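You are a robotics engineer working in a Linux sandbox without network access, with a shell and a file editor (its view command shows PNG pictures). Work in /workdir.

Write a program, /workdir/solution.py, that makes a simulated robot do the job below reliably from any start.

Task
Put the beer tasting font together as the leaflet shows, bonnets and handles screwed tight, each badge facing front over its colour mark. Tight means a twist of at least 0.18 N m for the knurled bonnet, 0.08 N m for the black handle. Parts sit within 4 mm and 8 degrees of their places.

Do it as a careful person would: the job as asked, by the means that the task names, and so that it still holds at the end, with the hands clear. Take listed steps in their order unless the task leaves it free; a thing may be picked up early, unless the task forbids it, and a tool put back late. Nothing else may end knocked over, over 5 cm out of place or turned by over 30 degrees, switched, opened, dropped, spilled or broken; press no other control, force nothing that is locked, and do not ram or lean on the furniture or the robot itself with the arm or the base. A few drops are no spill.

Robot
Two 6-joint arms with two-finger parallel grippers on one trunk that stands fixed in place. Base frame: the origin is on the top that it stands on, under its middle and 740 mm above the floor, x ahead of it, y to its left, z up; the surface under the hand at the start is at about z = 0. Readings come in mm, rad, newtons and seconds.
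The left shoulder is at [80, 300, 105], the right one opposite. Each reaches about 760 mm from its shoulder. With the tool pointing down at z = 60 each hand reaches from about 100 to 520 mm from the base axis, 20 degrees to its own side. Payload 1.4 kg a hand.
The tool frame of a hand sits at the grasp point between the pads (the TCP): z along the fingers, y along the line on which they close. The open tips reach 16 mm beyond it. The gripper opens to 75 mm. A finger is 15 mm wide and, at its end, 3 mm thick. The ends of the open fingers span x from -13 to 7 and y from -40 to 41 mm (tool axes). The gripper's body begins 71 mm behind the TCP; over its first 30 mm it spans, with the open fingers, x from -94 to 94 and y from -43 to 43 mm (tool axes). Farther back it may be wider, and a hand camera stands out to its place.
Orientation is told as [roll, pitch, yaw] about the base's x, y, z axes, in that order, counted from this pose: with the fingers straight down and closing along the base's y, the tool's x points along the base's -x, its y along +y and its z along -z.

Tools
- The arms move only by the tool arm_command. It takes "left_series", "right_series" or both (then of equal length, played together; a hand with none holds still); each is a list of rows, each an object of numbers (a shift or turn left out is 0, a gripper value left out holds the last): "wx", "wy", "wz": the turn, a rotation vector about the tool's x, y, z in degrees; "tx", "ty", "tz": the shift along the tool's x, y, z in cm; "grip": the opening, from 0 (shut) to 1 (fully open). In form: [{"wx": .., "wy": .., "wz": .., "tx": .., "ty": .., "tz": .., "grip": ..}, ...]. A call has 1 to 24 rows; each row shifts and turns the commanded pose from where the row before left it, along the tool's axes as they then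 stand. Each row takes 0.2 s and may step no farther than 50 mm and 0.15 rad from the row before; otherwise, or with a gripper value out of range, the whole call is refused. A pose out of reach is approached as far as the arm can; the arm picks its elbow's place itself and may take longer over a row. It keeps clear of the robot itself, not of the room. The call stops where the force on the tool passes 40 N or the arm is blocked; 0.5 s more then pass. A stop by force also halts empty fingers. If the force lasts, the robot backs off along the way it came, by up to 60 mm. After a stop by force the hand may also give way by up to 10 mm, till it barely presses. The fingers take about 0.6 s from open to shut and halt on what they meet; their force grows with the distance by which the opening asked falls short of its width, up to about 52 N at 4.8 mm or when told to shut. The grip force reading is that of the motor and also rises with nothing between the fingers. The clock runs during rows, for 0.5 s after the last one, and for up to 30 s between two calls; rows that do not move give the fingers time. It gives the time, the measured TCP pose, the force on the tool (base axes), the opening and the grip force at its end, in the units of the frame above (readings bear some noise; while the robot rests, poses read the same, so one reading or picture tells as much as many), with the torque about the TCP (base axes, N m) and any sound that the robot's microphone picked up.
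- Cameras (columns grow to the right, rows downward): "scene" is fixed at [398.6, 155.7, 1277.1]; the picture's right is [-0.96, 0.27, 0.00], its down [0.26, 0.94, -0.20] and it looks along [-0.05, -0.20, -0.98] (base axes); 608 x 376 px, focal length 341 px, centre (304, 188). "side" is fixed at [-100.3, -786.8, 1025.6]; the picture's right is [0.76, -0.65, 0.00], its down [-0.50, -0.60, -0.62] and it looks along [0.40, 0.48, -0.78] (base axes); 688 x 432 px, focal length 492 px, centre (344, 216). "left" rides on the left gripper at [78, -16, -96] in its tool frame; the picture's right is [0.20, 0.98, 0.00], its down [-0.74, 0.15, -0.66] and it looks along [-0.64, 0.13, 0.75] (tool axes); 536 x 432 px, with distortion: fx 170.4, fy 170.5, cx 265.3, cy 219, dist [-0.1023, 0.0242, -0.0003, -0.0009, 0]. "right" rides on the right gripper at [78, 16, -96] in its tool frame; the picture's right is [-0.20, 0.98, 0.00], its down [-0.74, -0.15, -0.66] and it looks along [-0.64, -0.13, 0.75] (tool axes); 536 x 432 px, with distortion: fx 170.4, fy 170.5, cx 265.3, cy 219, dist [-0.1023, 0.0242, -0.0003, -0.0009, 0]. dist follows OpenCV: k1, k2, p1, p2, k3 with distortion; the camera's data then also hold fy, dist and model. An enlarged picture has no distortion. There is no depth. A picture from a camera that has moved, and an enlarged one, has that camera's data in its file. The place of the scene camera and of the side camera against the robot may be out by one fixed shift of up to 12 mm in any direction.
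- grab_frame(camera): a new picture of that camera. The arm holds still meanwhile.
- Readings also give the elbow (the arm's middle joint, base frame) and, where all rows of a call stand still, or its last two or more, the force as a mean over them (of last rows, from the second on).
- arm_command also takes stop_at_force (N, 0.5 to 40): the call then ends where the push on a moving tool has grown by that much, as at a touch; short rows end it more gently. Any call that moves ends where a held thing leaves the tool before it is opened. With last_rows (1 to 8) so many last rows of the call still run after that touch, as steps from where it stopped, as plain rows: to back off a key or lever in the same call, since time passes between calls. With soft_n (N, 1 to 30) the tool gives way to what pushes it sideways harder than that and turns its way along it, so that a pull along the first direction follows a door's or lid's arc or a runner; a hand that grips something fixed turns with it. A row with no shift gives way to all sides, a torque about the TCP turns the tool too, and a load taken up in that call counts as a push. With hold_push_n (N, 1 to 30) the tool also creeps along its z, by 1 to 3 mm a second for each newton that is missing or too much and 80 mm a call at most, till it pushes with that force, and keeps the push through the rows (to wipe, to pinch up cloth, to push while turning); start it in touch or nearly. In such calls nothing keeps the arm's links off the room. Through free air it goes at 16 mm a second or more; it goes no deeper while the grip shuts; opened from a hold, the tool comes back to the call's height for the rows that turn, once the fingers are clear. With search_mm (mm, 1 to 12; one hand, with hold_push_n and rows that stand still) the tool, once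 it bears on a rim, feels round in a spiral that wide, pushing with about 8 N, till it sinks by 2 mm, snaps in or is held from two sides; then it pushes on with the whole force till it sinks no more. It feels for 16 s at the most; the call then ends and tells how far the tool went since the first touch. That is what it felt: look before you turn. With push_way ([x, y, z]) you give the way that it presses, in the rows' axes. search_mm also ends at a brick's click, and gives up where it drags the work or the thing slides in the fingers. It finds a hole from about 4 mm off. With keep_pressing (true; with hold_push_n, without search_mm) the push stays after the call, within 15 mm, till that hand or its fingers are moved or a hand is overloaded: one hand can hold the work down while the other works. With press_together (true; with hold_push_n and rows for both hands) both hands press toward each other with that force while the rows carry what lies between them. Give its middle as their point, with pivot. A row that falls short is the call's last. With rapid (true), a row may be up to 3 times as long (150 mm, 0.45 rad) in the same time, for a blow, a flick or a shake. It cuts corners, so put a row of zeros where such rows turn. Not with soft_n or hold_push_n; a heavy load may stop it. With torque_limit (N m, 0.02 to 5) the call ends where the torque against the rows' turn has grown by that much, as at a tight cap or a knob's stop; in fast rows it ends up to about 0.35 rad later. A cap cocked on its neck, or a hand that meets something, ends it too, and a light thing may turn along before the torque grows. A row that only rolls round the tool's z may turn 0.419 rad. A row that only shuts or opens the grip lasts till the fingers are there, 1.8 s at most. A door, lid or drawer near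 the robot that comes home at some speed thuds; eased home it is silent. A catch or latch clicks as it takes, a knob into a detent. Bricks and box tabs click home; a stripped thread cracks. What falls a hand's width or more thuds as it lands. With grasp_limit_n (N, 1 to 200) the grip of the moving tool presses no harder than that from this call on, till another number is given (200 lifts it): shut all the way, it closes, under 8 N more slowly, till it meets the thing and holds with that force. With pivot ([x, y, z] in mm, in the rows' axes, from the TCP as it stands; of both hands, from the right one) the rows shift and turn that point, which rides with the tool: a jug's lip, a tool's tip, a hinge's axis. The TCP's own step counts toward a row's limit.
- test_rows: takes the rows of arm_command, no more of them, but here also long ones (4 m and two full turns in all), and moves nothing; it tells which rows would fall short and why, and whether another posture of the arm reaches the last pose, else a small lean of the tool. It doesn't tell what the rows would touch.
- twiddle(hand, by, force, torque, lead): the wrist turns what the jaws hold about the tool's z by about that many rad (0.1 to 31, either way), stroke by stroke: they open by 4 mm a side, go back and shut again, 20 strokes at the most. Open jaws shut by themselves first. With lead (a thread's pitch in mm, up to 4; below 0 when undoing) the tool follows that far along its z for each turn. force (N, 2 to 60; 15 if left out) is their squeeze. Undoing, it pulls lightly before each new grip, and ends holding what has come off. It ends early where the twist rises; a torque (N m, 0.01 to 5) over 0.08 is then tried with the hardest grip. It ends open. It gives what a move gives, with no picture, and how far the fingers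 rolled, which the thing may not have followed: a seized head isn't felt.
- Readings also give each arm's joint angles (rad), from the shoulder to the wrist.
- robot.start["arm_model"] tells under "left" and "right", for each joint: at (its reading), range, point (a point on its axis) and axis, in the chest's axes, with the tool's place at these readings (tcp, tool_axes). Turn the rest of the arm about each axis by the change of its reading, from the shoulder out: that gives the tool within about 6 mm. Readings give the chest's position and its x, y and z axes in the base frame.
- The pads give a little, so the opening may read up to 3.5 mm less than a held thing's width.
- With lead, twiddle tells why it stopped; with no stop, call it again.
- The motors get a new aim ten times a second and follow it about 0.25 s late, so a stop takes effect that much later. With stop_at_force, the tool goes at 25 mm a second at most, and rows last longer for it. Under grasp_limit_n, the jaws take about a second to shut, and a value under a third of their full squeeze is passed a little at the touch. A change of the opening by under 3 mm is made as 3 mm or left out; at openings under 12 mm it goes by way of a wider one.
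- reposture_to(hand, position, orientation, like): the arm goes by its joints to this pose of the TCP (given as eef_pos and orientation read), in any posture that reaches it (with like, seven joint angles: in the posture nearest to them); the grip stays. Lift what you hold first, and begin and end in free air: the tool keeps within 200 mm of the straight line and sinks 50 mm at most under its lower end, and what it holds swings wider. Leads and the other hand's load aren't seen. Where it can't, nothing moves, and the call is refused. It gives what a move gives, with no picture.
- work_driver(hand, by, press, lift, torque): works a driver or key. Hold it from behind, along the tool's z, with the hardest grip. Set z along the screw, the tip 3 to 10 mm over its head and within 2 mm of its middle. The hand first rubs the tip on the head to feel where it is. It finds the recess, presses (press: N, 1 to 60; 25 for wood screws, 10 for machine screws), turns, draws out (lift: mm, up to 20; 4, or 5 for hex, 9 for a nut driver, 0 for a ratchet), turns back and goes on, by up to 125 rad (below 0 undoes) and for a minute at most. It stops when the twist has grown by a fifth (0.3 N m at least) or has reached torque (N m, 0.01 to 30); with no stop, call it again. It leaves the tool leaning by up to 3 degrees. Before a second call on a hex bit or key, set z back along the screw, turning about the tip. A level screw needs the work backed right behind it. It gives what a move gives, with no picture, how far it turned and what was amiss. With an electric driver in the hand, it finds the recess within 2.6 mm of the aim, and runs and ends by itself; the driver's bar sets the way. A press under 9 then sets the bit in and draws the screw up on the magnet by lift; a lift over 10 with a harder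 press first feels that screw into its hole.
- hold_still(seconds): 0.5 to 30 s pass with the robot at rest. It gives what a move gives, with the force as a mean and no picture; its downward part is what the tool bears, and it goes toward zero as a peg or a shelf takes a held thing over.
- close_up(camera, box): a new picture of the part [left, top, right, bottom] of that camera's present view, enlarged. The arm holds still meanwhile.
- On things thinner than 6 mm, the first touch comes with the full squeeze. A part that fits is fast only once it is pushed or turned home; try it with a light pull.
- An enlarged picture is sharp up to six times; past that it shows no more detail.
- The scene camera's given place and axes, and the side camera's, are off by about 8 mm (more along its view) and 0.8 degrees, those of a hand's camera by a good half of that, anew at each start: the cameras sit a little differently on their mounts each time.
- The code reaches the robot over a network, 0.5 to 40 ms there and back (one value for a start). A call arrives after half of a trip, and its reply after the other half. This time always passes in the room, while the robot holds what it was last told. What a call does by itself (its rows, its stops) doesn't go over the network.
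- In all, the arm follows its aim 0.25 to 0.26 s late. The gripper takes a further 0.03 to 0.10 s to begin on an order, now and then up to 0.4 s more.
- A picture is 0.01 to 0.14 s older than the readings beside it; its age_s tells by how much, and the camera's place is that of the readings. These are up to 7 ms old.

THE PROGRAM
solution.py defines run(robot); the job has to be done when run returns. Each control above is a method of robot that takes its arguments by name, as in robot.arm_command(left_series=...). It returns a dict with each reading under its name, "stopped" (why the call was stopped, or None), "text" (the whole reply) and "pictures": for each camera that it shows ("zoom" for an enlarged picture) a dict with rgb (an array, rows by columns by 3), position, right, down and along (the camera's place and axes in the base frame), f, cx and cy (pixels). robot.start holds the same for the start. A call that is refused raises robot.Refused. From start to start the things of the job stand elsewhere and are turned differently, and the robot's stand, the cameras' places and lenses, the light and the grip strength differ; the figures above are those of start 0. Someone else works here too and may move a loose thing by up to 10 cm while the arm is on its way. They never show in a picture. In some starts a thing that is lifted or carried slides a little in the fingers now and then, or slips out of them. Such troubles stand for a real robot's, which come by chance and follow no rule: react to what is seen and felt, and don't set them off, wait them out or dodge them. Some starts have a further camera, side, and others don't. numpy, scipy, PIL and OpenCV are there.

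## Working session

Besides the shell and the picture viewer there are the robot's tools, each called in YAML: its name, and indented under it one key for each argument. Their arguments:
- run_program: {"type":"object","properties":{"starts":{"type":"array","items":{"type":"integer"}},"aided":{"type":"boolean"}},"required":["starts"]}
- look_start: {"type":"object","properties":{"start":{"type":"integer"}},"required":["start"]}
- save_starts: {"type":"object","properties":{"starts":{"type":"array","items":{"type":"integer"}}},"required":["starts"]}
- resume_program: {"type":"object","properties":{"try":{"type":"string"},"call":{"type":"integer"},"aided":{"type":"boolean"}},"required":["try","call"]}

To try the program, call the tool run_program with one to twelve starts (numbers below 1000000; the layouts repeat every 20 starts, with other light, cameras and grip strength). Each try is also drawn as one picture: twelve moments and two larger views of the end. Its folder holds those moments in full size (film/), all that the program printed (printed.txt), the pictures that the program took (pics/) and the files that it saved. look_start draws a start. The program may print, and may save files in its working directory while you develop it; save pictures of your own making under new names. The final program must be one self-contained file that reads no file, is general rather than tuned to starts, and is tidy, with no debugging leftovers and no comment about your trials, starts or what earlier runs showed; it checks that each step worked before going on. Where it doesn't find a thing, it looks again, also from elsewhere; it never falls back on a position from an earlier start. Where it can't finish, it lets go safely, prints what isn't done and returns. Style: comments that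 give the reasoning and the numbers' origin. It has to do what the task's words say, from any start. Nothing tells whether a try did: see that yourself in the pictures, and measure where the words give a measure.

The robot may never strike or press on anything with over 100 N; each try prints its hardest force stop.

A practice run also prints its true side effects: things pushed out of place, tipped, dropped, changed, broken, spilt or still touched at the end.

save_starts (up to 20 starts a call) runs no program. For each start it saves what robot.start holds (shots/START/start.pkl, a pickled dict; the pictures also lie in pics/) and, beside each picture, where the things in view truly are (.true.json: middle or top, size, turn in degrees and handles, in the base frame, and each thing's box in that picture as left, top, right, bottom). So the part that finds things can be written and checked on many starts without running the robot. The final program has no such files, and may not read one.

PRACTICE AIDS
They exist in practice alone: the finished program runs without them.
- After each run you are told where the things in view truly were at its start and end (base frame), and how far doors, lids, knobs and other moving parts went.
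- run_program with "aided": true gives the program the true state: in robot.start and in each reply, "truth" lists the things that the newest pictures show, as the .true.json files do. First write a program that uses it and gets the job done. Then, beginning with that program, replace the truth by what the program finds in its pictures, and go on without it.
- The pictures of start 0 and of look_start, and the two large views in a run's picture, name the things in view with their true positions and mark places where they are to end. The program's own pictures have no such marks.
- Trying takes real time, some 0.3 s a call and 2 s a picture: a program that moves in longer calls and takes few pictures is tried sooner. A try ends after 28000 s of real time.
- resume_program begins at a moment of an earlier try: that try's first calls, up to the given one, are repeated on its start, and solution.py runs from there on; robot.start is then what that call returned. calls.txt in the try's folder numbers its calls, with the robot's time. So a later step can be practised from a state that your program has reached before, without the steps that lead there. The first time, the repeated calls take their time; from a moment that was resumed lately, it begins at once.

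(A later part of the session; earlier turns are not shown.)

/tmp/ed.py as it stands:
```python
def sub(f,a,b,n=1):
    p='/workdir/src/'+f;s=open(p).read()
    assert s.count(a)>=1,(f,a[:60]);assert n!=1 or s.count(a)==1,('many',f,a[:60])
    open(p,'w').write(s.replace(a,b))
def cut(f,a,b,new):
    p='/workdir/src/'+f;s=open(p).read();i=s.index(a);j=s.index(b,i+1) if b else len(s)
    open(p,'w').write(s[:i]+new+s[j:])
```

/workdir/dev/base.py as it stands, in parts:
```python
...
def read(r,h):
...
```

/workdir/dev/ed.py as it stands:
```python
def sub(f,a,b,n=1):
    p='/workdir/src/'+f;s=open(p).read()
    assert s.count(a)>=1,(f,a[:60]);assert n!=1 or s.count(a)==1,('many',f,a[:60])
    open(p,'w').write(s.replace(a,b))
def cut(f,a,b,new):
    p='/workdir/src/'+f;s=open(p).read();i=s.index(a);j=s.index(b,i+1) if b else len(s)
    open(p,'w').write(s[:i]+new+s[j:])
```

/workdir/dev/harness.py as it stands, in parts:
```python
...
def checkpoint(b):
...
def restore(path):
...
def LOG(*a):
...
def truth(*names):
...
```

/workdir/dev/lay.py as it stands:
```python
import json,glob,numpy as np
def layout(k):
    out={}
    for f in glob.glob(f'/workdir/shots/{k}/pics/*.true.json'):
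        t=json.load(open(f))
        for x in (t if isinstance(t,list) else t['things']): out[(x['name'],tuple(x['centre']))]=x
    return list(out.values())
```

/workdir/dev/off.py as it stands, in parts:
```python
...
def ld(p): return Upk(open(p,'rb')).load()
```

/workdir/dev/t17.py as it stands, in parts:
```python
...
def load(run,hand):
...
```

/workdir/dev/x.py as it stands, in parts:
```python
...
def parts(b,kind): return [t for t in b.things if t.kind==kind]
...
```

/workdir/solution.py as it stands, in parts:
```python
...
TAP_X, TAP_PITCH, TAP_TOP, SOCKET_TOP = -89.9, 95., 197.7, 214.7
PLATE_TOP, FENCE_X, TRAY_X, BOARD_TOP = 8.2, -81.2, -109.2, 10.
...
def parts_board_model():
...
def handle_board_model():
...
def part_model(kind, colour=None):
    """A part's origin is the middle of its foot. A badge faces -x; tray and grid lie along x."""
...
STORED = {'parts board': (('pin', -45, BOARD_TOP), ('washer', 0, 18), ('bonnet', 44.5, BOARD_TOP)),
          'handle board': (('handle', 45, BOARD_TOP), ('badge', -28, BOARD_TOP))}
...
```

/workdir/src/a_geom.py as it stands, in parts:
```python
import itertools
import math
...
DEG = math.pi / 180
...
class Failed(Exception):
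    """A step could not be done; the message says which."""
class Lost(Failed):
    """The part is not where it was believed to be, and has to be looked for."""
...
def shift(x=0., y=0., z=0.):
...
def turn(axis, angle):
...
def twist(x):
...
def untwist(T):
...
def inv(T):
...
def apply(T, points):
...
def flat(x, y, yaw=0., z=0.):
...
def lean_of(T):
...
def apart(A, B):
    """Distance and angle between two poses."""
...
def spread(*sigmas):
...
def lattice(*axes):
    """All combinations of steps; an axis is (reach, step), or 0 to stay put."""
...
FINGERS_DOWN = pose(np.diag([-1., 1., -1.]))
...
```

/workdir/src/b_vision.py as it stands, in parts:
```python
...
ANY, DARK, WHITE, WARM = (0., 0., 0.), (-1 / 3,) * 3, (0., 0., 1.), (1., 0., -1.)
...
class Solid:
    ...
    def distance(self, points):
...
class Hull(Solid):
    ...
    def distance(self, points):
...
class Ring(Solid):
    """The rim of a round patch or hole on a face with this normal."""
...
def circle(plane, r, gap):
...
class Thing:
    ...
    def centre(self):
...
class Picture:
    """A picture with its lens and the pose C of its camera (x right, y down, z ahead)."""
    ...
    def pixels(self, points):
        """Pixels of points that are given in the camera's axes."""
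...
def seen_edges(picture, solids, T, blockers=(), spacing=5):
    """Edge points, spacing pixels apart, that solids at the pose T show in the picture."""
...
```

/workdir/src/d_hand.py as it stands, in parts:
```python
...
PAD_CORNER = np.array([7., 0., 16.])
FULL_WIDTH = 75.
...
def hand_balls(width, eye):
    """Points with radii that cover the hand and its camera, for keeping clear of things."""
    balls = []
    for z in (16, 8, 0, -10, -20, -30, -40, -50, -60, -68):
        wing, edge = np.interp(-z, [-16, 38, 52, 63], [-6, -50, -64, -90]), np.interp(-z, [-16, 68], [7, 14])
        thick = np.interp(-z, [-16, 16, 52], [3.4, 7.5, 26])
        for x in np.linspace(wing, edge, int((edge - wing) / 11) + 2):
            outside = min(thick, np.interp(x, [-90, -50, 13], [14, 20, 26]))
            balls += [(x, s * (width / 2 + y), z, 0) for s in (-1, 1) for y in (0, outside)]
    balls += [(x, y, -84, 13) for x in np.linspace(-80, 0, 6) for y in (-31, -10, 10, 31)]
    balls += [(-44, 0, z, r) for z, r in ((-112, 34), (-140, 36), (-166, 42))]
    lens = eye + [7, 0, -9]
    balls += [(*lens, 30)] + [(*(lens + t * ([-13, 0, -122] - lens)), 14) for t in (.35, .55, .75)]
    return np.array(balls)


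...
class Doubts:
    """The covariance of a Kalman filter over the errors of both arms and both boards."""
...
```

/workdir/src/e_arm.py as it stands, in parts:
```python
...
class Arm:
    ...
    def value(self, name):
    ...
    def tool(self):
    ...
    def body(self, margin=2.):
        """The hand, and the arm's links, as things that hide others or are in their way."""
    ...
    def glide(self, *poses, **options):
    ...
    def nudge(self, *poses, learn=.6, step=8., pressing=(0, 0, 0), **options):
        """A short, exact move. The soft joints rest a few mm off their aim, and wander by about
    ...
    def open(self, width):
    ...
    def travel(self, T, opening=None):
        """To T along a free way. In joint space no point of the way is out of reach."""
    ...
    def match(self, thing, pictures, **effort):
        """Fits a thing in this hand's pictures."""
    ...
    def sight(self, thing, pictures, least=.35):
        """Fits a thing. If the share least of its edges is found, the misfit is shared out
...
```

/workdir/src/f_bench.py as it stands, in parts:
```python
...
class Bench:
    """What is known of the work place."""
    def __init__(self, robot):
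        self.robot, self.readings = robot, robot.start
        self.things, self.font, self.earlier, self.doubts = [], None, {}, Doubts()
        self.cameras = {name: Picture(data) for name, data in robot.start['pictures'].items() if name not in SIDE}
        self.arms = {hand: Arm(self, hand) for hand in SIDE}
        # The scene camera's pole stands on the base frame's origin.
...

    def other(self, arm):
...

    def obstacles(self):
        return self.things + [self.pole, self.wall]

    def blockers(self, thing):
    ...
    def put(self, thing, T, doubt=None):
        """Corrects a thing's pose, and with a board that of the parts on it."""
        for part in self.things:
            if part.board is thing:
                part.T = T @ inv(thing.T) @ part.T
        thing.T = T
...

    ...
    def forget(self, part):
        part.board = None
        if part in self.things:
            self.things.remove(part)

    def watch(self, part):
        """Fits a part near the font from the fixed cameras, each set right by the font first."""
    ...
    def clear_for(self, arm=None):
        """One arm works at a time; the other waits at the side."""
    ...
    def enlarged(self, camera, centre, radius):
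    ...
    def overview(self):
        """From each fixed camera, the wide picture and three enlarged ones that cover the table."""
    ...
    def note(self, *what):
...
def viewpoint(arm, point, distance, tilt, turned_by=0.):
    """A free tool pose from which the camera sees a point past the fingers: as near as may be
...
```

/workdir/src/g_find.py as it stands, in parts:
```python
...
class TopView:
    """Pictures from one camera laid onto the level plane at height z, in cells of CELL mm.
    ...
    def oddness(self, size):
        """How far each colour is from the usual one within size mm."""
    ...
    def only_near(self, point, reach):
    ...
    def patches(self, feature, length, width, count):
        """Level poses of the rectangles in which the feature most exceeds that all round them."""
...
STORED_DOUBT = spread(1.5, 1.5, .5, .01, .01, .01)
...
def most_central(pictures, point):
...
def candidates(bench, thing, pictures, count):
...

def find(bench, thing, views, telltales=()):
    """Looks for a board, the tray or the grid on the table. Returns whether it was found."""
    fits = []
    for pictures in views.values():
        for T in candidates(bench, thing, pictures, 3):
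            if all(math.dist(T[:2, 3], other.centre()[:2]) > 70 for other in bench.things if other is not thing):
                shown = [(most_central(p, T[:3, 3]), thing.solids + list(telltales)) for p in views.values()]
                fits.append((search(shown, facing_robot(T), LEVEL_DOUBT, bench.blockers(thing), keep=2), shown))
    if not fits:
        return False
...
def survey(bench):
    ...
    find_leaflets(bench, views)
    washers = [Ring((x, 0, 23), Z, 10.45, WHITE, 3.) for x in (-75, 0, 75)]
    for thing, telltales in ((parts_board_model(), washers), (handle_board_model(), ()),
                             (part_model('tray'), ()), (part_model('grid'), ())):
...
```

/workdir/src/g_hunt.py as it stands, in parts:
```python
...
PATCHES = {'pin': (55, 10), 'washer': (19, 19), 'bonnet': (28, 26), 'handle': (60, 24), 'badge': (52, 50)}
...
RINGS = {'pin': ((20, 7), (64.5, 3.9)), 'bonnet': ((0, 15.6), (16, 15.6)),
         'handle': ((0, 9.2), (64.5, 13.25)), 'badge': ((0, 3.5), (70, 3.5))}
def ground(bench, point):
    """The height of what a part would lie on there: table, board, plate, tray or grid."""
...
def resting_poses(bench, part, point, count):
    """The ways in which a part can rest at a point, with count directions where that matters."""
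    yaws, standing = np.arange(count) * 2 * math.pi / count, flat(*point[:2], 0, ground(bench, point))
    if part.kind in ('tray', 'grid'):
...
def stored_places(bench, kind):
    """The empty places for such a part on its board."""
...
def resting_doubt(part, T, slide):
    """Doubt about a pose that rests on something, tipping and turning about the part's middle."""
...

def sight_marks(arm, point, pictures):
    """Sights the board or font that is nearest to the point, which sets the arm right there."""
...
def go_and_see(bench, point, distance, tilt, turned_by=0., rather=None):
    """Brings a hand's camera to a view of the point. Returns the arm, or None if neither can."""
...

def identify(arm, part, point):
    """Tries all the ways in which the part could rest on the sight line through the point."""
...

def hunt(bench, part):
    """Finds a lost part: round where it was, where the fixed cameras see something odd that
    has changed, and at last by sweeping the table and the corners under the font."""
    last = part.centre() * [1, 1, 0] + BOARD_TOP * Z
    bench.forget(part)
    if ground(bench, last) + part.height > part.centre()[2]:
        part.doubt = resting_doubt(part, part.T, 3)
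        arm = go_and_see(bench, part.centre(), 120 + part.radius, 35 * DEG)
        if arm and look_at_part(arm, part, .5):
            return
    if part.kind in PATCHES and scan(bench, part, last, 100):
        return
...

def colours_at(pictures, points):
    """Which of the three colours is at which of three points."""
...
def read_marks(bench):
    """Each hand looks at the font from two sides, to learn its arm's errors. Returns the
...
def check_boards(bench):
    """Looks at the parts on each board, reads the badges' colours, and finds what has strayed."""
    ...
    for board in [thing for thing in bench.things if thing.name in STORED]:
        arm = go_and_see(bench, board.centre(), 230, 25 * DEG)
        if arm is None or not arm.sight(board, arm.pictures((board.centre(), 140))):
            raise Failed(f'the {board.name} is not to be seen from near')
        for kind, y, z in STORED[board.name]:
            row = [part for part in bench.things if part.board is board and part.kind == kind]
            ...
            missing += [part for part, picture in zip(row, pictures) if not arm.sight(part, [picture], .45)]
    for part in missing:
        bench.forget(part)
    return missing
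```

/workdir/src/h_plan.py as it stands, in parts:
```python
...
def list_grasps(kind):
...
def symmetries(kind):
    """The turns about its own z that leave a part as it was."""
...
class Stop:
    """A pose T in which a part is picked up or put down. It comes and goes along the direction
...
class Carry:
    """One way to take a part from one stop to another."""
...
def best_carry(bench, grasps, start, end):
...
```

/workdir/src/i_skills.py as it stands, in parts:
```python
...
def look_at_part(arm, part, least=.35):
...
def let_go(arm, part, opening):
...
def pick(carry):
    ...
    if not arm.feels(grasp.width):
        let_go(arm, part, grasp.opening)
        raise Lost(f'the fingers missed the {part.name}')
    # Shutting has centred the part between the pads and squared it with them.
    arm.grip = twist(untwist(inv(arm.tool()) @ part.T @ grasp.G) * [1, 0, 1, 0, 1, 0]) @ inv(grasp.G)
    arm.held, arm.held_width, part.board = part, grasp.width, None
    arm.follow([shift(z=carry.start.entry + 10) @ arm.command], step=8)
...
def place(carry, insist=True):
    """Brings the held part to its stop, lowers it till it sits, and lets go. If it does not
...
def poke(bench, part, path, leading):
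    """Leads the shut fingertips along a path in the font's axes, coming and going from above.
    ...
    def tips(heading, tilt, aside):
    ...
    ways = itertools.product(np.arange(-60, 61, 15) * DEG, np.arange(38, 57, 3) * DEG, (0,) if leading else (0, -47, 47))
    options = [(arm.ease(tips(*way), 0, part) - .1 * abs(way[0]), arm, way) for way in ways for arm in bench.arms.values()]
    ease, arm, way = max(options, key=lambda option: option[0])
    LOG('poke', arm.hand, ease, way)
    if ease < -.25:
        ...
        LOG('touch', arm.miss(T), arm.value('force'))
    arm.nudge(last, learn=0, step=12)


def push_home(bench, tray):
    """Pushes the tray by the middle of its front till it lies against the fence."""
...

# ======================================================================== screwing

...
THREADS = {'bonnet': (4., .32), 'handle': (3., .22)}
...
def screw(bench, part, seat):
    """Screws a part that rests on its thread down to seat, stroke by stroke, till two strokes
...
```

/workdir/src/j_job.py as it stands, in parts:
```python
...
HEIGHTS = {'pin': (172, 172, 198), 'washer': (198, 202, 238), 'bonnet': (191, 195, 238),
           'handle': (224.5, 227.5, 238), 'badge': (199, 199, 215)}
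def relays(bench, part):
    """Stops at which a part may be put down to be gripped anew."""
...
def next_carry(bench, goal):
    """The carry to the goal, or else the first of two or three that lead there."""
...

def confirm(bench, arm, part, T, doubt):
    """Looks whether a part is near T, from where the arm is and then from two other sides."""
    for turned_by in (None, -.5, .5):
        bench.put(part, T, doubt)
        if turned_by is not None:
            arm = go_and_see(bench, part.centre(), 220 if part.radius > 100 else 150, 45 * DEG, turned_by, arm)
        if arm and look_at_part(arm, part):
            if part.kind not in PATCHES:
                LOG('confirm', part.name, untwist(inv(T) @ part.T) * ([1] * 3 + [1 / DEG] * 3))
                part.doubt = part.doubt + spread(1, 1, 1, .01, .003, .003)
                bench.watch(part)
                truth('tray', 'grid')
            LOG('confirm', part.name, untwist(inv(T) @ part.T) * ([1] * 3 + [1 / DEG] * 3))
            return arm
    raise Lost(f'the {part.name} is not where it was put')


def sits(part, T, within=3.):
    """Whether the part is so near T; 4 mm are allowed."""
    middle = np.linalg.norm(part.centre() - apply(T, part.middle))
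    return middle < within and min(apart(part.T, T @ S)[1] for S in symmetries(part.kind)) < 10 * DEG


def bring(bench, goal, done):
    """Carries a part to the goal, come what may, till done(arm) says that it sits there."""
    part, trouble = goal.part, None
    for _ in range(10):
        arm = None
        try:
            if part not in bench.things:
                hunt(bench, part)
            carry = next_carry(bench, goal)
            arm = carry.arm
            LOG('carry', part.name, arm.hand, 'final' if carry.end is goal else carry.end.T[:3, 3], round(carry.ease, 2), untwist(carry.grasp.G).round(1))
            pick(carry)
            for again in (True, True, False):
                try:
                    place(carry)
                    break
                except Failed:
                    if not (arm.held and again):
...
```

View /tmp/a.png

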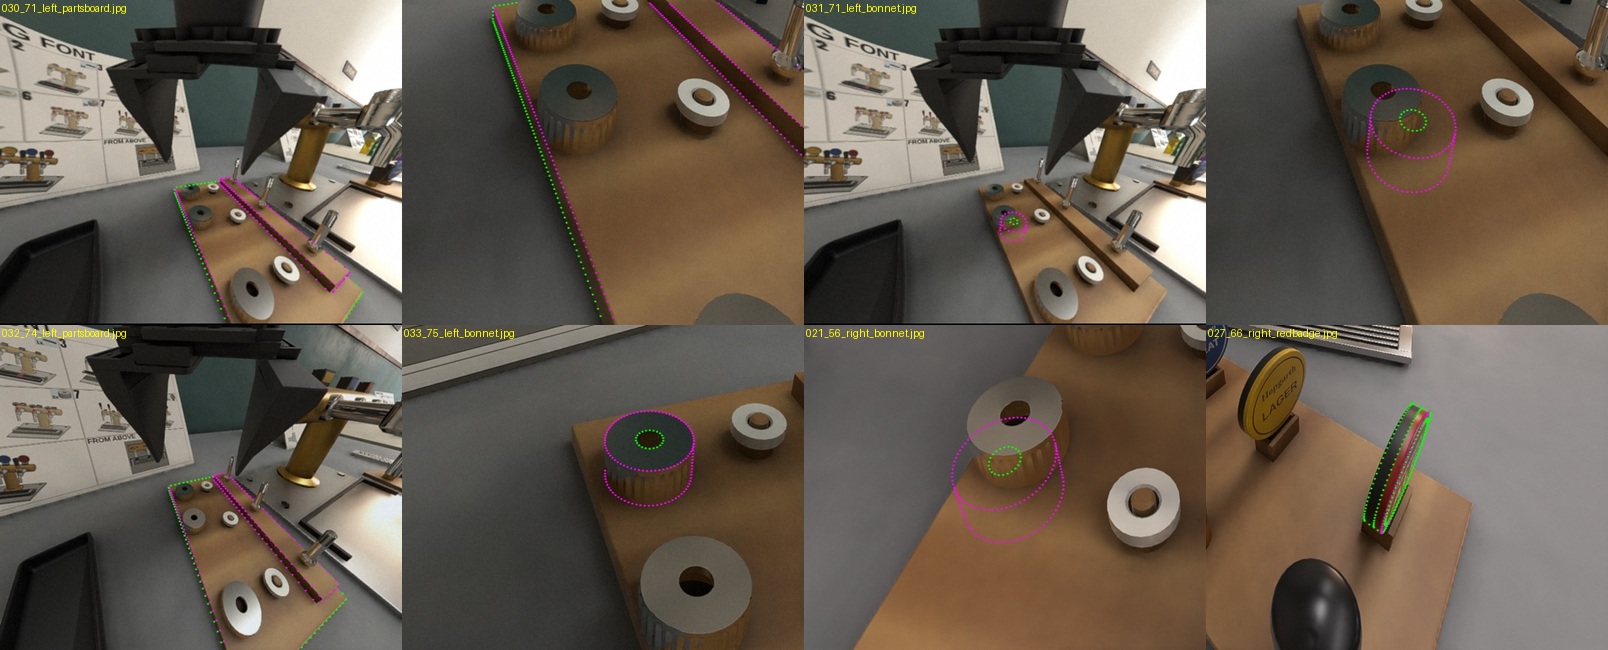

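```bash
cd /workdir && cat > /tmp/e.py <<'EOF'
exec(open('/workdir/dev/ed.py').read())
# ---- hunting
sub('g_hunt.py','''def sight_marks(''','''def known(bench, part, T):
    """Whether a part at T would be where another one is known to be."""
    return any(other.distance(apply(T, [part.middle]))[0] < 3 for other in bench.things
               if other.kind in PATCHES and other is not part)


def sight_marks(''')
cut('g_hunt.py','def identify(','def hunt(','''def try_poses(arm, part, poses, slide, pictures):
    """The poses to which a part's fits lead from these poses, the best first."""
    trials = []
    for part.T in poses:
        part.doubt = resting_doubt(part, part.T, slide)
        fit = arm.match(part, pictures, budget=1000, keep=2)
        trials.append((fit.all_round * math.sqrt(fit.hits), part.T @ twist(fit.x)))
    return [T for _, T in sorted(trials, key=lambda trial: -trial[0]) if not known(arm.bench, part, T)]


def identify(arm, part, point):
    """Tries all the ways in which the part could rest on the sight line through the point."""
    bench = arm.bench
    pictures = arm.pictures((point, part.radius + 35), wide=False)
    eye, poses = pictures[0].C[:3, 3], resting_poses(bench, part, point, 16)
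    if part.kind == 'bonnet':
        poses.append(poses[0] @ shift(z=part.height) @ turn(X, math.pi))
    poses = [shift(*(eye - point)[:2] * (apply(T, part.middle)[2] - point[2]) / (eye - point)[2]) @ T for T in poses]
    poses += [T for T in stored_places(bench, part.kind) if math.dist(T[:2, 3], point[:2]) < 50]
    for part.T in try_poses(arm, part, poses, 6, pictures)[:1]:
        if abs(part.T[2, 2]) < .8 and part.kind in RINGS and part.kind != 'badge':
            part.T = shift(*part.T[:3, 3]) @ turn(Z, math.atan2(part.T[1, 2], part.T[0, 2])) @ turn(Y, lean_of(part.T))
        part.doubt = resting_doubt(part, part.T, 3)
        return arm.sight(part, pictures, .5)
    return False


def scan(bench, part, point, reach, tilt=10 * DEG):
    """Looks for a small part within reach of the point, with a hand's camera."""
    arm = go_and_see(bench, point, 200, tilt)
    if arm is None:
        return False
    pictures, level = arm.pictures((point, reach + 40)), max(ground(bench, point), BOARD_TOP) + 2
    sight_marks(arm, point, pictures)
    view = TopView(pictures, level, bench.blockers(part))
    feature = view.oddness(PATCHES[part.kind][1] + 25)
    view.only_near(point, reach + 50)
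    spots = [np.r_[T[:2, 3], level] for T in view.patches(feature, *PATCHES[part.kind], 4)]
    if part.kind in ('washer', 'bonnet'):
        # These may be of the table's colour, but their outline is the same however they stand.
        poses = [resting_poses(bench, part, point + (*step, 0), 0)[0] for step in lattice((reach, 40), (reach, 40))]
        spots[:0] = [apply(T, part.middle) for T in try_poses(arm, part, poses, 10, pictures[1:])[:1]]
    return any(identify(arm, part, spot) for spot in spots)


''')
sub('g_hunt.py','''    yaws, standing = np.arange(count) * 2 * math.pi / count, flat''','''    yaws, standing = np.linspace(0, 2 * math.pi, count, endpoint=False), flat''')
sub('g_hunt.py','''    last = part.centre() * [1, 1, 0] + BOARD_TOP * Z
    bench.forget(part)
''','''    if part.board:
        visit(bench, part.board)
    last, part.board = part.centre() * [1, 1, 0] + BOARD_TOP * Z, None
''')
sub('g_hunt.py','''        if arm and look_at_part(arm, part, .5):
            return
''','''        if arm and look_at_part(arm, part, .5):
            return
''')
sub('g_hunt.py','''def colours_at(''','''def visit(bench, board):
    """Looks at a board from near, and returns the arm that did. If someone has moved the board,
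    it is sought anew, and its parts go along."""
    for tilt in (25 * DEG, 15 * DEG, 35 * DEG):
        arm = go_and_see(bench, board.centre(), 230, tilt)
        if arm and arm.sight(board, arm.pictures((board.centre(), 140)), .45):
            return arm
        bench.clear_for()
        find(bench, board, bench.overview())
    raise Failed(f'the {board.name} is not to be seen from near')


def colours_at(''')
sub('g_hunt.py','''        arm = go_and_see(bench, board.centre(), 230, 25 * DEG)
        if arm is None or not arm.sight(board, arm.pictures((board.centre(), 140))):
            raise Failed(f'the {board.name} is not to be seen from near')
''','''        arm = visit(bench, board)
''')
sub('g_hunt.py','''    for part in missing:
        bench.forget(part)
    return missing
''','''    LOG('missing', [p.name for p in missing])
    for part in missing:
        bench.forget(part)
    # These were gone before the first pictures, so a change since then does not point to them.
    earlier, bench.earlier = bench.earlier, {}
    for part in missing:
        part.board = None
        hunt(bench, part)
        LOG('found', part.name, part.centre(), part.T[:3, 2])
    bench.earlier = earlier
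''')
sub('f_bench.py','''        part.board = None
        if part in self.things:''','''        if part in self.things:''')
sub('f_bench.py','''        for part in self.things:
            if part.board is thing:''','''        for part in self.parts:
            if part.board is thing:''')
sub('f_bench.py',"self.things, self.font, self.earlier, self.doubts = [], None, {}, Doubts()","self.things, self.parts, self.font, self.earlier, self.doubts = [], [], None, {}, Doubts()")
sub('g_find.py','def find(bench, thing, views, telltales=()):','def find(bench, thing, views):')
sub('g_find.py','''    fits = []
    for pictures in views.values():
        for T in candidates(bench, thing, pictures, 3):
            if all(math.dist(T[:2, 3], other.centre()[:2]) > 70 for other in bench.things if other is not thing):
                shown = [(most_central(p, T[:3, 3]), thing.solids + list(telltales)) for p in views.values()]
''','''    # The washers tell the two boards apart.
    fits, washers = [], [Ring((x, 0, 23), Z, 10.45, WHITE, 3.) for x in (-75, 0, 75) if thing.name == 'parts board']
    others = [other for other in bench.things if other is not thing and other.kind not in PATCHES]
    for pictures in views.values():
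        for T in candidates(bench, thing, pictures, 3):
            if all(math.dist(T[:2, 3], other.centre()[:2]) > 70 for other in others):
                shown = [(most_central(p, T[:3, 3]), thing.solids + washers) for p in views.values()]
''')
cut('g_find.py',"    washers = [Ring((x, 0, 23), Z, 10.45, WHITE, 3.) for x in (-75, 0, 75)]\n    for thing, tell",None,'''    bench.parts += [part_model('tray'), part_model('grid')]
    for thing in [parts_board_model(), handle_board_model()] + bench.parts:
        if not find(bench, thing, views):
            raise Failed(f'the {thing.name} is not to be seen')
        for kind, y, z in STORED.get(thing.name, ()):
            for x in (-75, 0, 75):
                part = part_model(kind)
                part.board = thing
                bench.parts.append(part)
                bench.put(part, thing.T @ shift(x, y, z), STORED_DOUBT)
''')
# ---- poking
sub('i_skills.py','''    arm.nudge(last, learn=0, step=12)
''','''    arm.nudge(last, learn=0, step=12)
    return arm
''')
cut('i_skills.py','def push_home','# ======================================================================== screwing','''def push_home(bench, part, z):
    """Pushes the tray, or the grid on it, by the middle of its front till it is at the fence."""
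    front, home = min(apply(inv(bench.font.T), part.centre())[0], TRAY_X - 4) - 28, FENCE_X - 55.5
    return poke(bench, part, [((x, 0, z), (beyond, 0, 0)) for x, beyond in ((front - 8, 0), (home, 8), (home - 14, 0))], True)


def drag_forward(bench, grid):
    """Drags a grid that rides on the tray's rim forward, and to and fro about its middle."""
    x, y, z = apply(inv(bench.font.T) @ grid.T, (0, 0, grid.height))
    way = [(x, y), (x, y), (x - 9, 0), (x - 9, 5), (x - 9, -5), (x - 9, 0)]
    poke(bench, grid, [((x - 14, y, z), (0, 0, -9)) for x, y in way] + [((x - 23, 0, z + 10), (0, 0, 0))], False)


''')
sub('i_skills.py','''    options = [(arm.ease(tips(*way), 0, part) - .1 * abs(way[0]), arm, way) for way in ways for arm in bench.arms.values()]
    ease, arm, way = max(options, key=lambda option: option[0])
''','''    # Pressing from above is best done toward the end that is higher.
    slope = (inv(bench.font.T) @ part.T)[:3, 2] @ -Y
    options = [(min(arm.ease(tips(*way), 0, part), .4) - .1 * abs(way[0]) + .1 * slope * way[2], arm, way)
               for way in ways for arm in bench.arms.values()]
    ease, arm, way = max(options, key=lambda option: option[0])
''')
# ---- the job
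cut('j_job.py','def confirm(',None,'''def confirm(bench, arm, part, T, doubt):
    """Looks whether a part is near T, from where the arm is and then from two other sides."""
    for turned_by in (None, -.5, .5):
        bench.put(part, T, doubt)
        if turned_by is not None:
            arm = go_and_see(bench, part.centre(), 220 if part.radius > 100 else 150, 45 * DEG, turned_by, arm)
        if arm and look_at_part(arm, part):
            if part.kind not in PATCHES:
                part.doubt = part.doubt + spread(1, 1, 1, .01, .003, .003)
                bench.watch(part)
                truth('tray', 'grid')
            LOG('confirm', part.name, untwist(inv(T) @ part.T) * ([1] * 3 + [1 / DEG] * 3))
            return
    raise Lost(f'the {part.name} is not where it was put')


def sits(part, T, within=3.):
    """Whether the part is so near T; 4 mm are allowed."""
    middle = np.linalg.norm(part.centre() - apply(T, part.middle))
    return middle < within and min(apart(part.T, T @ S)[1] for S in symmetries(part.kind)) < 10 * DEG


def deliver(carry):
    """Picks the part up and places it. If it will not go in, it is put back where it was."""
    pick(carry)
    for _ in range(3):
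        try:
            return place(carry)
        except Failed as failure:
            LOG('TROUBLE', failure)
            if not carry.arm.held:
                raise
    place(Carry(carry.arm, carry.grasp, carry.start, carry.start), insist=False)
    raise Lost(f'the {carry.start.part.name} does not go in')


def bring(bench, goal, done):
    """Carries a part to the goal, come what may, till done(arm) says that it sits there."""
    part, trouble = goal.part, 'it does not sit right'
    for _ in range(12):
        if part not in bench.things:
            hunt(bench, part)
            LOG('found', part.name, part.centre(), part.T[:3, 2])
        carry = next_carry(bench, goal)
        LOG('carry', part.name, carry.arm.hand, 'final' if carry.end is goal else carry.end.T[:3, 3], round(carry.ease, 2), untwist(carry.grasp.G).round(1))
        try:
            deliver(carry)
            if carry.end is not goal:
                confirm(bench, carry.arm, part, carry.end_T, resting_doubt(part, carry.end_T, 4))
            elif done(carry.arm):
                return
        except Failed as failure:
            trouble = failure
            LOG('TROUBLE', failure)
            if carry.arm.held:
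                raise
            if isinstance(failure, Lost):
                bench.forget(part)
    raise Failed(f'the {part.name} is not in its place: {trouble}')


def fit_tray(bench):
    """The hand would hit the spouts over the tray's place. So the tray is set down with only
    its back 19 mm between the rails, and pushed in from there."""
    tray, = bench.all('tray')
    outside, home = (bench.font.T @ flat(x, 0, math.pi / 2, PLATE_TOP) for x in (-141.5, TRAY_X))

    def look(arm, T):
        confirm(bench, go_and_see(bench, tray.centre(), 220, 40 * DEG, 0., arm), tray, T, spread(2.5, 2.5, 2, .01, .015, .015))

    def done(arm):
        look(arm, outside)
        for _ in range(3):
            if tray.centre()[2] > PLATE_TOP + 13.5:
                break
            look(push_home(bench, tray, PLATE_TOP + 9), home)
            if sits(tray, home):
                return True
        return False

    bring(bench, Stop(tray, outside, 10), done)
    bench.put(tray, home)


# A grid that is not seated has its feet on the tray's rim along one side, which is then 6 mm up.
RIDING = [shift(0, s * 4, 3) @ turn(X, s * .115) for s in (-1, 1)] + [shift(z=3) @ turn(Y, s * .023) for s in (-1, 1)]


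def seated(arm, grid, home):
    """Whether, seen from low in front, the grid matches better lying in the tray than riding."""
    pictures, fits = arm.pictures((grid.centre(), 155)), []
    arm.sight(arm.bench.font, pictures)
    for S in [np.eye(4)] + RIDING:
        arm.bench.put(grid, home @ S, spread(2.5, 2.5, .3, .005, .002, .015))
        fits.append(arm.match(grid, pictures))
    best = max(fits, key=lambda fit: fit.score)
    arm.bench.note(arm.hand, grid, pictures, best)
    LOG('seated', np.array([f.score for f in fits]), untwist(inv(home) @ best.T))
    truth('tray', 'grid')
    arm.bench.put(grid, best.T)
    return best is fits[0]


def fit_grid(bench):
    """To pass under the spouts, the grid is held leaning by 45 degrees. Its front edge is set on
    the tray's rim; let go, it tips down, and its chamfered feet centre it. They do so from 2 mm
    too far back to 6 mm too far forward, and a push mends the latter, so the aim is forward."""
    grid, = bench.all('grid')
    hinge = shift(TRAY_X - 27.8, 0, PLATE_TOP + 22.2)
    leaning, home = (bench.font.T @ shift(x) @ hinge @ turn(Y, -lean) @ flat(27.8, 0, math.pi / 2, -6.2)
                     for x, lean in ((-4, 45 * DEG), (0, 0)))

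    def done(arm):
        for attempt in range(5):
            arm = go_and_see(bench, apply(home, grid.middle), 220, 40 * DEG, 0., arm) if attempt % 2 == 0 else None
            if arm:
                confirm(bench, arm, grid, home, spread(3, 3, 2, .05, .01, .02))
            if not sits(grid, home, 20):
                break
            if seated(push_home(bench, grid, PLATE_TOP + 22), grid, home):
                return True
            drag_forward(bench, grid)
        return False

    if getattr(bench, 'only_check', 0): return done(None)
    bring(bench, Stop(grid, leaning, 10, leaning[:3, 2]), done)


def fit_three(bench, kind):
    """Puts a part of this kind on each tap, or each badge in its socket; the easiest first."""
    final, let_go_at, met_at = HEIGHTS[kind]
    while any(part not in bench.fitted for part in bench.all(kind)):
        taken = [y for part, y in bench.fitted.items() if part.kind == kind]
        goals = {Stop(part, bench.font.T @ shift(TAP_X * (kind != 'badge'), y, let_go_at), met_at - let_go_at): y
                 for part in bench.all(kind) if part not in bench.fitted
                 for y, colour in zip((TAP_PITCH, 0, -TAP_PITCH), bench.marks) if y not in taken and part.colour in (None, colour)}
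        goal = first_goal(bench, goals)
        part, seat = goal.part, shift(z=final - let_go_at) @ goal.T
        rests = goal.T if kind in THREADS else seat

        def done(arm):
            confirm(bench, arm, part, rests, spread(.8, .8, 2.5, .02, .02, .02))
            if not sits(part, rests):
                return False
            bench.put(part, rests)
            if kind in THREADS:
                screw(bench, part, seat)
            return True

        bring(bench, goal, done)
        bench.fitted[part] = goals[goal]
        checkpoint(bench)


def first_goal(bench, goals):
    """Of the goals (with their y) on the leftmost place that can be served without regripping,
    the one whose part is the easiest to bring."""
    def merit(goal):
        part = goal.part
        carry = part in bench.things and best_carry(bench, list_grasps(part.kind), Stop(part, part.T, 16), goal)
        return carry.merit if carry else 0.

    for y in sorted(set(goals.values()), reverse=True):
        merits = {goal: merit(goal) for goal in goals if goals[goal] == y}
        if max(merits.values()) > 0:
            return max(merits, key=merits.get)
    return max(goals, key=goals.get)


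def set_down(arm):
    """Lowers what the hand holds onto the table in front of the arm, and lets go."""
    part = arm.held
    if part:
        for stop in relays(arm.bench, part):
            for T in (stop.T @ S @ inv(arm.grip) for S in symmetries(part.kind)):
                if arm.held and arm.ease([T, shift(z=30) @ T], arm.held_width, part) > 0:
                    arm.travel(shift(z=30) @ T)
                    arm.glide(T, step=5)
                    let_go(arm, part, min(arm.held_width + 20, FULL_WIDTH))


def get_ready(bench):
    survey(bench)
    bench.marks = read_marks(bench)
    check_boards(bench)
    LOG(bench.marks, 'font', bench.font.T[:2, 3])


STEPS = [('finding the parts', get_ready), ('the tray', fit_tray), ('the grid', fit_grid)]
STEPS += [(f'the {kind}s', functools.partial(fit_three, kind=kind)) for kind in HEIGHTS]


def run(robot):
    rest(Bench(robot))


def rest(bench):
    robot = bench.robot
    steps = STEPS[getattr(bench, 'stage', 0):]
    try:
        while steps:
            steps[0][1](bench)
            steps.pop(0)
            bench.stage = len(STEPS) - len(steps); checkpoint(bench)
        print('The font is put together.')
    except Failed as failure:
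        LOG(traceback.format_exc()); checkpoint(bench)
        print(f'Stopped, as {failure}. Not done:', ', '.join(name for name, _ in steps))
    try:
        for arm in bench.arms.values():
            set_down(arm)
        bench.clear_for()
    except Failed as failure:
        print(f'The hands are not parked, as {failure}.')
''')
sub('a_geom.py','import itertools','import functools\nimport itertools')
sub('f_bench.py','''    def obstacles(self):''','''    def all(self, kind):
        return [part for part in self.parts if part.kind == kind]

    def obstacles(self):''')
sub('f_bench.py',"        self.cameras = {name","        self.marks, self.fitted = (), {}\n        self.cameras = {name")
sub('i_skills.py','''    let_go(arm, part, grasp.opening)
    return stops == 2
''','''    let_go(arm, part, grasp.opening)
    LOG('screwed', stops, round(turned / DEG))
    if stops < 2:
        raise Failed(f'the {part.name} does not get tight')
''')
EOF
python /tmp/e.py && cat > dev/e13.py <<'EOF'
def experiment(robot):
    b = restore('027_start2/ck234.pkl')
    b.only_check = 1
    LOG(fit_grid(b))
EOF
./mk dev/e13.py
```

```text
(no output)
```

resume_program:
  try: "027_start2"
  call: 234
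  aided: true

```text
start 2: the program ran to its end; ended at 316 s after 44 calls; force stops 0; side effects: none; picture: runs/030_start2/film.png
truly, at the start (base frame, mm): ball pin middle [336.0, -47.0, 43.0], turned -95.0 degrees; nylon washer middle [339.0, -2.0, 21.0], turned -95.0 degrees; yellow beer badge middle [250.0, -528.0, 48.0], turned -103.0 degrees; ball pin middle [410.0, -54.0, 43.0], turned -95.0 degrees; nylon washer middle [414.0, -9.0, 21.0], turned -95.0 degrees; blue beer badge middle [323.0, -545.0, 48.0], turned -103.0 degrees; ball pin middle [485.0, -60.0, 43.0], turned -95.0 degrees; nylon washer middle [489.0, -15.0, 21.0], turned -95.0 degrees; red beer badge middle [176.0, -512.0, 48.0], turned -103.0 degrees; narrow drip tray middle [336.0, 164.0, 11.0], turned 10.0 degrees; drip grid middle [314.0, -663.0, 7.0], turned 5.0 degrees; knurled bonnet middle [343.0, 42.0, 18.0], turned -95.0 degrees; black handle middle [192.0, -441.0, 48.0], turned -103.0 degrees; knurled bonnet middle [434.0, 40.0, 18.0], turned -158.0 degrees; black handle middle [265.0, -457.0, 48.0], turned -103.0 degrees; knurled bonnet middle [493.0, 29.0, 18.0], turned -95.0 degrees
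truly, at the end (base frame, mm): ball pin middle [336.0, -47.0, 43.0], turned -95.0 degrees; nylon washer middle [339.0, -2.0, 21.0], turned -95.0 degrees; yellow beer badge middle [250.0, -528.0, 48.0], turned -103.0 degrees; ball pin middle [410.0, -54.0, 43.0], turned -95.0 degrees; nylon washer middle [414.0, -9.0, 21.0], turned -95.0 degrees; blue beer badge middle [323.0, -545.0, 48.0], turned -103.0 degrees; ball pin middle [485.0, -60.0, 43.0], turned -95.0 degrees; nylon washer middle [489.0, -15.0, 21.0], turned -95.0 degrees; red beer badge middle [176.0, -512.0, 48.0], turned -103.0 degrees; narrow drip tray middle [334.0, -249.0, 19.0], turned -89.0 degrees; drip grid middle [334.0, -249.0, 31.0], turned 90.0 degrees; knurled bonnet middle [343.0, 42.0, 18.0], turned -95.0 degrees; black handle middle [192.0, -441.0, 48.0], turned -103.0 degrees; knurled bonnet middle [434.0, 40.0, 18.0], turned -158.0 degrees; black handle middle [265.0, -457.0, 48.0], turned -103.0 degrees; knurled bonnet middle [493.0, 29.0, 18.0], turned -95.0 degrees
```

```bash
cd /workdir && ./lg 030_start2 -q
```

```text
[240]  truth narrow drip tray [332.0, -249.0, 19.0] yaw -89.0 tilt 0 [8.0, 30.0]
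[240]  truth drip grid [337.0, -249.0, 34.0] yaw 90.0 tilt 1 [24.0, 44.0]
[240] confirm grid [0.66 -0.89 1.5 1.27 -0.86 -0.66]
[240] poke right 0.3738200612200851 (np.float64(-0.2617993877991494), np.float64(0.7155849933176751), 0)
[246] touch [0.04 0.17 0.71] [-1.0, -0.2, 0.3]
[247] touch [-1.09 -2.31 -2.71] [-14.8, 0.1, 2.3]
[248] touch [1.16 0.9 -1.37] [2.8, 0.5, 0.6]
[251] seated [0.48 0.41 0.41 0.53 0.38] [0.51 -1.22 2.99 0. -0.02 0. ]
[252]  truth narrow drip tray [332.0, -249.0, 19.0] yaw -89.0 tilt 0 [8.0, 30.0]
[252]  truth drip grid [337.0, -249.0, 34.0] yaw 90.0 tilt 1 [24.0, 44.0]
[252] poke right 0.5088481764871939 (np.float64(0.0), np.float64(0.767944870877505), 47)
[258] touch [4.29 2.01 -3.46] [-2.4, 0.5, 6.0]
[259] touch [3.54 2.01 -3.96] [-1.6, -0.7, 1.2]
[260] touch [3.27 0.8 -4.95] [2.9, 0.4, 0.8]
[261] touch [2.51 -2.89 -4.71] [1.3, -2.2, 1.1]
[262] touch [1.48 2.82 -4.44] [1.2, 3.0, 1.6]
[263] touch [1. -0.64 -4.32] [1.3, -1.4, 1.2]
[264] touch [-7.99 -4.02 -4.52] [0.3, -2.3, -0.7]
[265] poke right 0.3738200612200851 (np.float64(-0.2617993877991494), np.float64(0.7155849933176751), 0)
[272] touch [0.35 0.6 1.45] [0.6, -0.3, 1.7]
[273] touch [-1.14 -1.88 -3.5 ] [-14.9, -1.1, 3.4]
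[274] touch [1.61 0.8 0.04] [2.5, 1.3, 0.5]
[277] seated [0.58 0.41 0.43 0.36 0.37] [1.68 2.27 -0.31 0. -0. 0. ]
[278]  truth narrow drip tray [334.0, -249.0, 19.0] yaw -89.0 tilt 0 [8.0, 30.0]
[278]  truth drip grid [334.0, -249.0, 31.0] yaw 90.0 tilt 0 [24.0, 38.0]
[278] True ck278
```

```bash
cd /workdir && cat > dev/e14.py <<'EOF'
def experiment(robot):
    b = restore('027_start2/ck234.pkl'); SPY.n = 247
    b.readings = robot.start
    a = b.arms['right']
    LOG(a.value('force'), a.value('wrist_torque'))
    for cam in ('side','scene'):
        p = b.enlarged(cam, apply(b.font.T, (-130, 0, 90)), 130)
        hand = a.body(0)[0]
        cv2.imwrite(f'{cam}.jpg', p.rgb[..., ::-1])
    p = a.pictures()[0]; cv2.imwrite('hand.jpg', p.rgb[::-1, ::-1, ::-1])
    l = b.arms['left']
    T = viewpoint(l, apply(b.font.T, (-125, 0, 110)), 260, 50*DEG, -.6)
    l.travel(T, 75)
    p = l.pictures((apply(b.font.T, (-125, 0, 110)), 110), wide=False)[0]; cv2.imwrite('left.jpg', p.rgb[::-1, ::-1, ::-1])
EOF
./mk dev/e14.py; sed -n '245,249p' runs/030_start2/calls.txt | cut -c1-200
```

```text
245 280.7 s arm_command
246 282.1 s arm_command
247 283.8 s arm_command
248 285.5 s arm_command
249 286.7 s arm_command
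```

resume_program:
  try: "030_start2"
  call: 247

```text
start 2: the program ran to its end; ended at 292 s after 6 calls; force stops 0; side effects: none; picture: runs/031_start2/film.png
truly, at the start (base frame, mm): ball pin middle [336.0, -47.0, 43.0], turned -95.0 degrees; nylon washer middle [339.0, -2.0, 21.0], turned -95.0 degrees; yellow beer badge middle [250.0, -528.0, 48.0], turned -103.0 degrees; ball pin middle [410.0, -54.0, 43.0], turned -95.0 degrees; nylon washer middle [414.0, -9.0, 21.0], turned -95.0 degrees; blue beer badge middle [323.0, -545.0, 48.0], turned -103.0 degrees; ball pin middle [485.0, -60.0, 43.0], turned -95.0 degrees; nylon washer middle [489.0, -15.0, 21.0], turned -95.0 degrees; red beer badge middle [176.0, -512.0, 48.0], turned -103.0 degrees; narrow drip tray middle [336.0, 164.0, 11.0], turned 10.0 degrees; drip grid middle [314.0, -663.0, 7.0], turned 5.0 degrees; knurled bonnet middle [343.0, 42.0, 18.0], turned -95.0 degrees; black handle middle [192.0, -441.0, 48.0], turned -103.0 degrees; knurled bonnet middle [434.0, 40.0, 18.0], turned -158.0 degrees; black handle middle [265.0, -457.0, 48.0], turned -103.0 degrees; knurled bonnet middle [493.0, 29.0, 18.0], turned -95.0 degrees
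truly, at the end (base frame, mm): ball pin middle [336.0, -47.0, 43.0], turned -95.0 degrees; nylon washer middle [339.0, -2.0, 21.0], turned -95.0 degrees; yellow beer badge middle [250.0, -528.0, 48.0], turned -103.0 degrees; ball pin middle [410.0, -54.0, 43.0], turned -95.0 degrees; nylon washer middle [414.0, -9.0, 21.0], turned -95.0 degrees; blue beer badge middle [323.0, -545.0, 48.0], turned -103.0 degrees; ball pin middle [485.0, -60.0, 43.0], turned -95.0 degrees; nylon washer middle [489.0, -15.0, 21.0], turned -95.0 degrees; red beer badge middle [176.0, -512.0, 48.0], turned -103.0 degrees; narrow drip tray middle [332.0, -249.0, 19.0], turned -89.0 degrees; drip grid middle [337.0, -249.0, 34.0], turned 90.0 degrees; knurled bonnet middle [343.0, 42.0, 18.0], turned -95.0 degrees; black handle middle [192.0, -441.0, 48.0], turned -103.0 degrees; knurled bonnet middle [434.0, 40.0, 18.0], turned -158.0 degrees; black handle middle [265.0, -457.0, 48.0], turned -103.0 degrees; knurled bonnet middle [493.0, 29.0, 18.0], turned -95.0 degrees
```

```bash
cd /workdir && cat runs/031_start2/log.txt; ./v 3 0.9 runs/031_start2/{side,hand,left}.jpg
```

```text
[247] [-14.8, -0.7, 0.6] [0.01, -1.45, -0.03]
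[253] checkpoint 253
```

View /tmp/a.png

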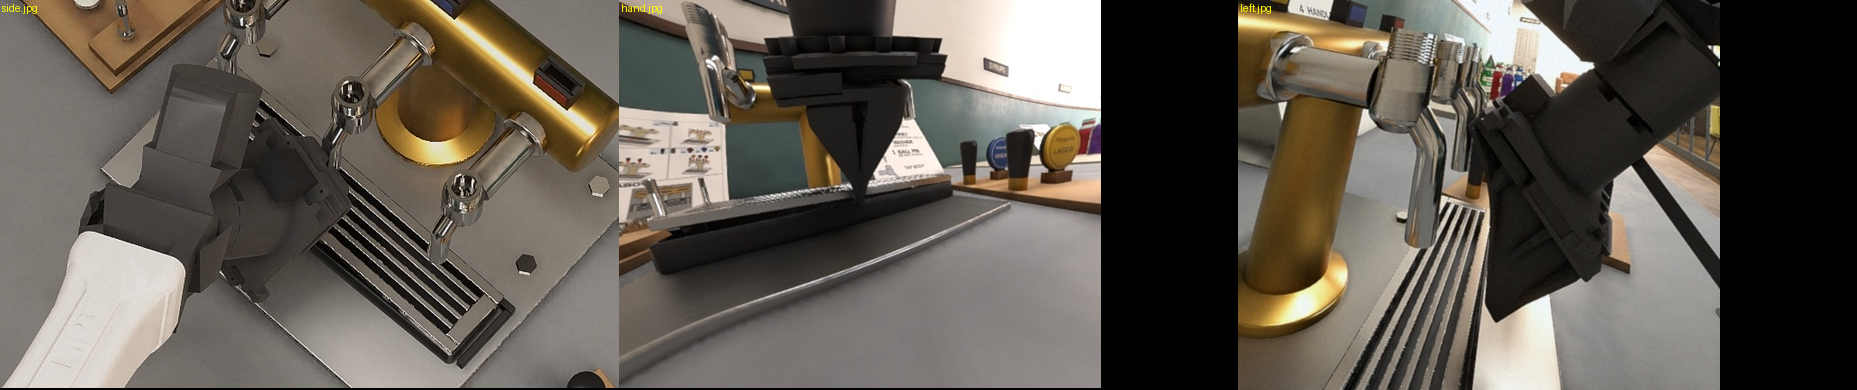

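```bash
cd /workdir && ls runs/031_start2/pics && cat > /tmp/t.py <<'EOF'
exec(open('dev/off.py').read())
import json
class Spy: pass
b=ld('runs/030_start2/ck278.pkl');b2=ld('runs/031_start2/ck253.pkl')
calls=pickle.load(open('runs/030_start2/calls.pkl','rb'))
b.readings=[c for c in calls if c[0]==247][0][3]
a=b.arms['right'];T=a.tool()
print(untwist(inv(b.font.T)@T@FINGERS_DOWN)*([1]*3+[1/DEG]*3), apply(inv(b.font.T)@T,PAD_CORNER))
balls=hand_balls(0,a.mount[:3,3]);P=apply(T,balls[:,:3]);d=b.font.distance(P)-balls[:,3]
for i in np.argsort(d)[:5]: print(balls[i],d[i],apply(inv(b.font.T),P[i]))
f=sorted(glob.glob('runs/031_start2/pics/*zoom*.json'))[0];J=json.load(open(f));J['rgb']=cv2.imread(f[:-4]+'png')
p=Picture(J,b.cameras['side'].C);im=cv2.resize(J['rgb'],None,fx=2,fy=2)
im=np.uint8(255*(im/255.)**.6)
for (u,v),r in zip(p.pixels(apply(inv(p.C),P)),balls[:,3]): cv2.circle(im,(int(2*u+.5),int(2*v+.5)),max(2,int(2*r*p.f/1200)),(0,255,0),1)
E=seen_edges(p,b.font.solids,b.font.T)
for u,v in p.pixels(apply(inv(p.C)@b.font.T,E[:,:3])): cv2.circle(im,(int(2*u+.5),int(2*v+.5)),1,(255,0,255),-1)
cv2.imwrite('/tmp/a.png',im[100:700,200:1100])
EOF
python /tmp/t.py
```

```text
278_zoom.json
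278_zoom.png
279_zoom.json
279_zoom.png
280_right.json
280_right.png
284_zoom.json
284_zoom.png
[-152.98   -1.03   44.21   -5.99  -40.05  -14.13] [-148.18   -2.54   27.49]
[-82.91  15.06 -60.     0.  ] 10.473454628120056 [-125.3     8.46  143.43]
[-82.91  -0.   -60.     0.  ] 12.992884919399573 [-129.21   -6.09  143.62]
[-82.91   0.   -60.     0.  ] 12.992884919399573 [-129.21   -6.09  143.62]
[-90.  14. -68.   0.] 14.025181905413579 [-125.33    7.5   154.13]
[-90.  -0. -68.   0.] 16.604458184916915 [-128.96   -6.02  154.31]
```

View /tmp/a.png

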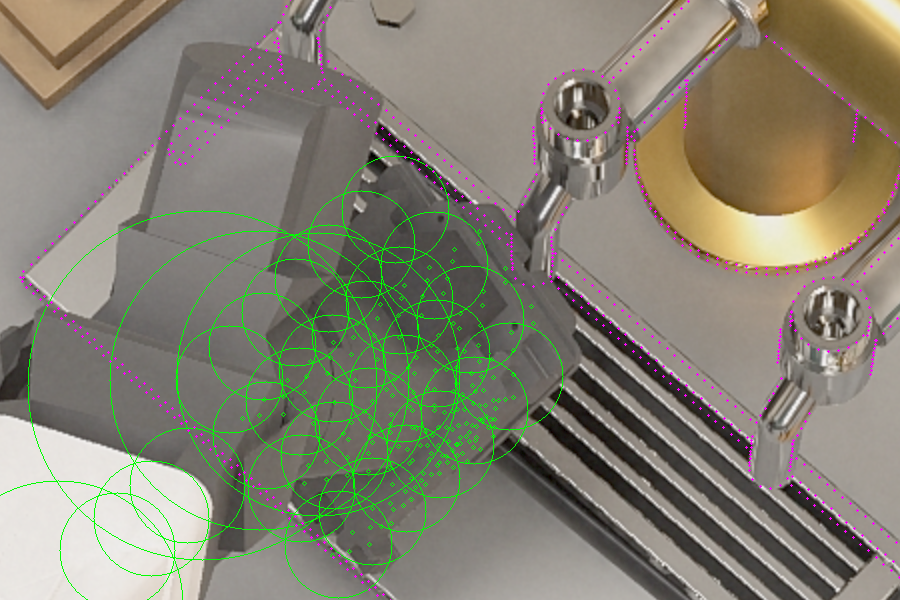

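```bash
cd /workdir && cat > /tmp/e.py <<'EOF'
exec(open('/workdir/dev/ed.py').read())
sub('d_hand.py','''    balls += [(-44, 0, z, r) for''','''    balls += [(-88, y, -67, 8) for y in (-24, -12, 0, 12, 24)]
    balls += [(-44, 0, z, r) for''')
sub('i_skills.py',"min(arm.ease(tips(*way), 0, part), .4) - .1 * abs(way[0]) + .1 * slope * way[2]","arm.ease(tips(*way), 0, part) - .1 * abs(way[0]) + slope * way[2] / 4")
EOF
python /tmp/e.py; cat dev/p4.py dev/p5.py
```

```text
exec(open('dev/off.py').read())
class Stop_(Exception): pass
def LOG(*a): print(*a[1:3],np.round(a[3],2),end=' | ');raise Stop_
for k in map(int,sys.argv[1:]):
    b=fake(k);print(k,end=' ')
    t,g=parts(b,'tray')[0],parts(b,'grid')[0]
    t.T=b.font.T@flat(TRAY_X,0,math.pi/2,8.2);g.T=shift(3,0,18)@t.T
    for f,p in ((slide_grid,g),(push_home,t)):
        try: f(b,p)
        except Stop_: pass
    a=b.arms['left'];print(a.clearances([a.joints()],75),a.joints())
exec(open('dev/off.py').read())
for k in map(int,sys.argv[1:]):
    b=fake(k);b.wall.T=shift(y=max(FONTS[k][1],-190));print(k,end=' ')
    t,g=parts(b,'tray')[0],parts(b,'grid')[0]
    lean=b.font.T@shift(TRAY_X-31.3,0,30.4)@turn(Y,-45*DEG)@flat(27.8,0,math.pi/2,-6.2)
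    for p,goal in ((t,Stop(t,b.font.T@flat(-141.5,0,math.pi/2,PLATE_TOP),10)),(g,Stop(g,lean,10,lean[:3,2]))):
        c=best_carry(b,list_grasps(p.kind),Stop(p,p.T,16),goal)
        if not c: print('NONE',end=' ');continue
        a=c.arm;a.held=p;a.grip=inv(c.grasp.G)
        setp(b,a.hand,a.command_for(raised(a,shift(z=26)@c.start_T@c.grasp.G,c.grasp.width,p,60)))
        t0=time.time()
        try: r=a.route(a.posture.joints(shift(*goal.way*56)@c.end_T@c.grasp.G),c.grasp.width);print(a.hand,round(c.ease,2),len(r),round(np.abs(np.diff([a.joints()]+r,axis=0)).max(1).sum(),1),f'{time.time()-t0:.1f}s',end=' | ')
        except Failed: print('FAIL',time.time()-t0,end=' | ')
        a.held=None;setp(b,a.hand,park_pose(a.hand));p.T=b.font.T@flat(TRAY_X,0,math.pi/2,PLATE_TOP)
    print()
```

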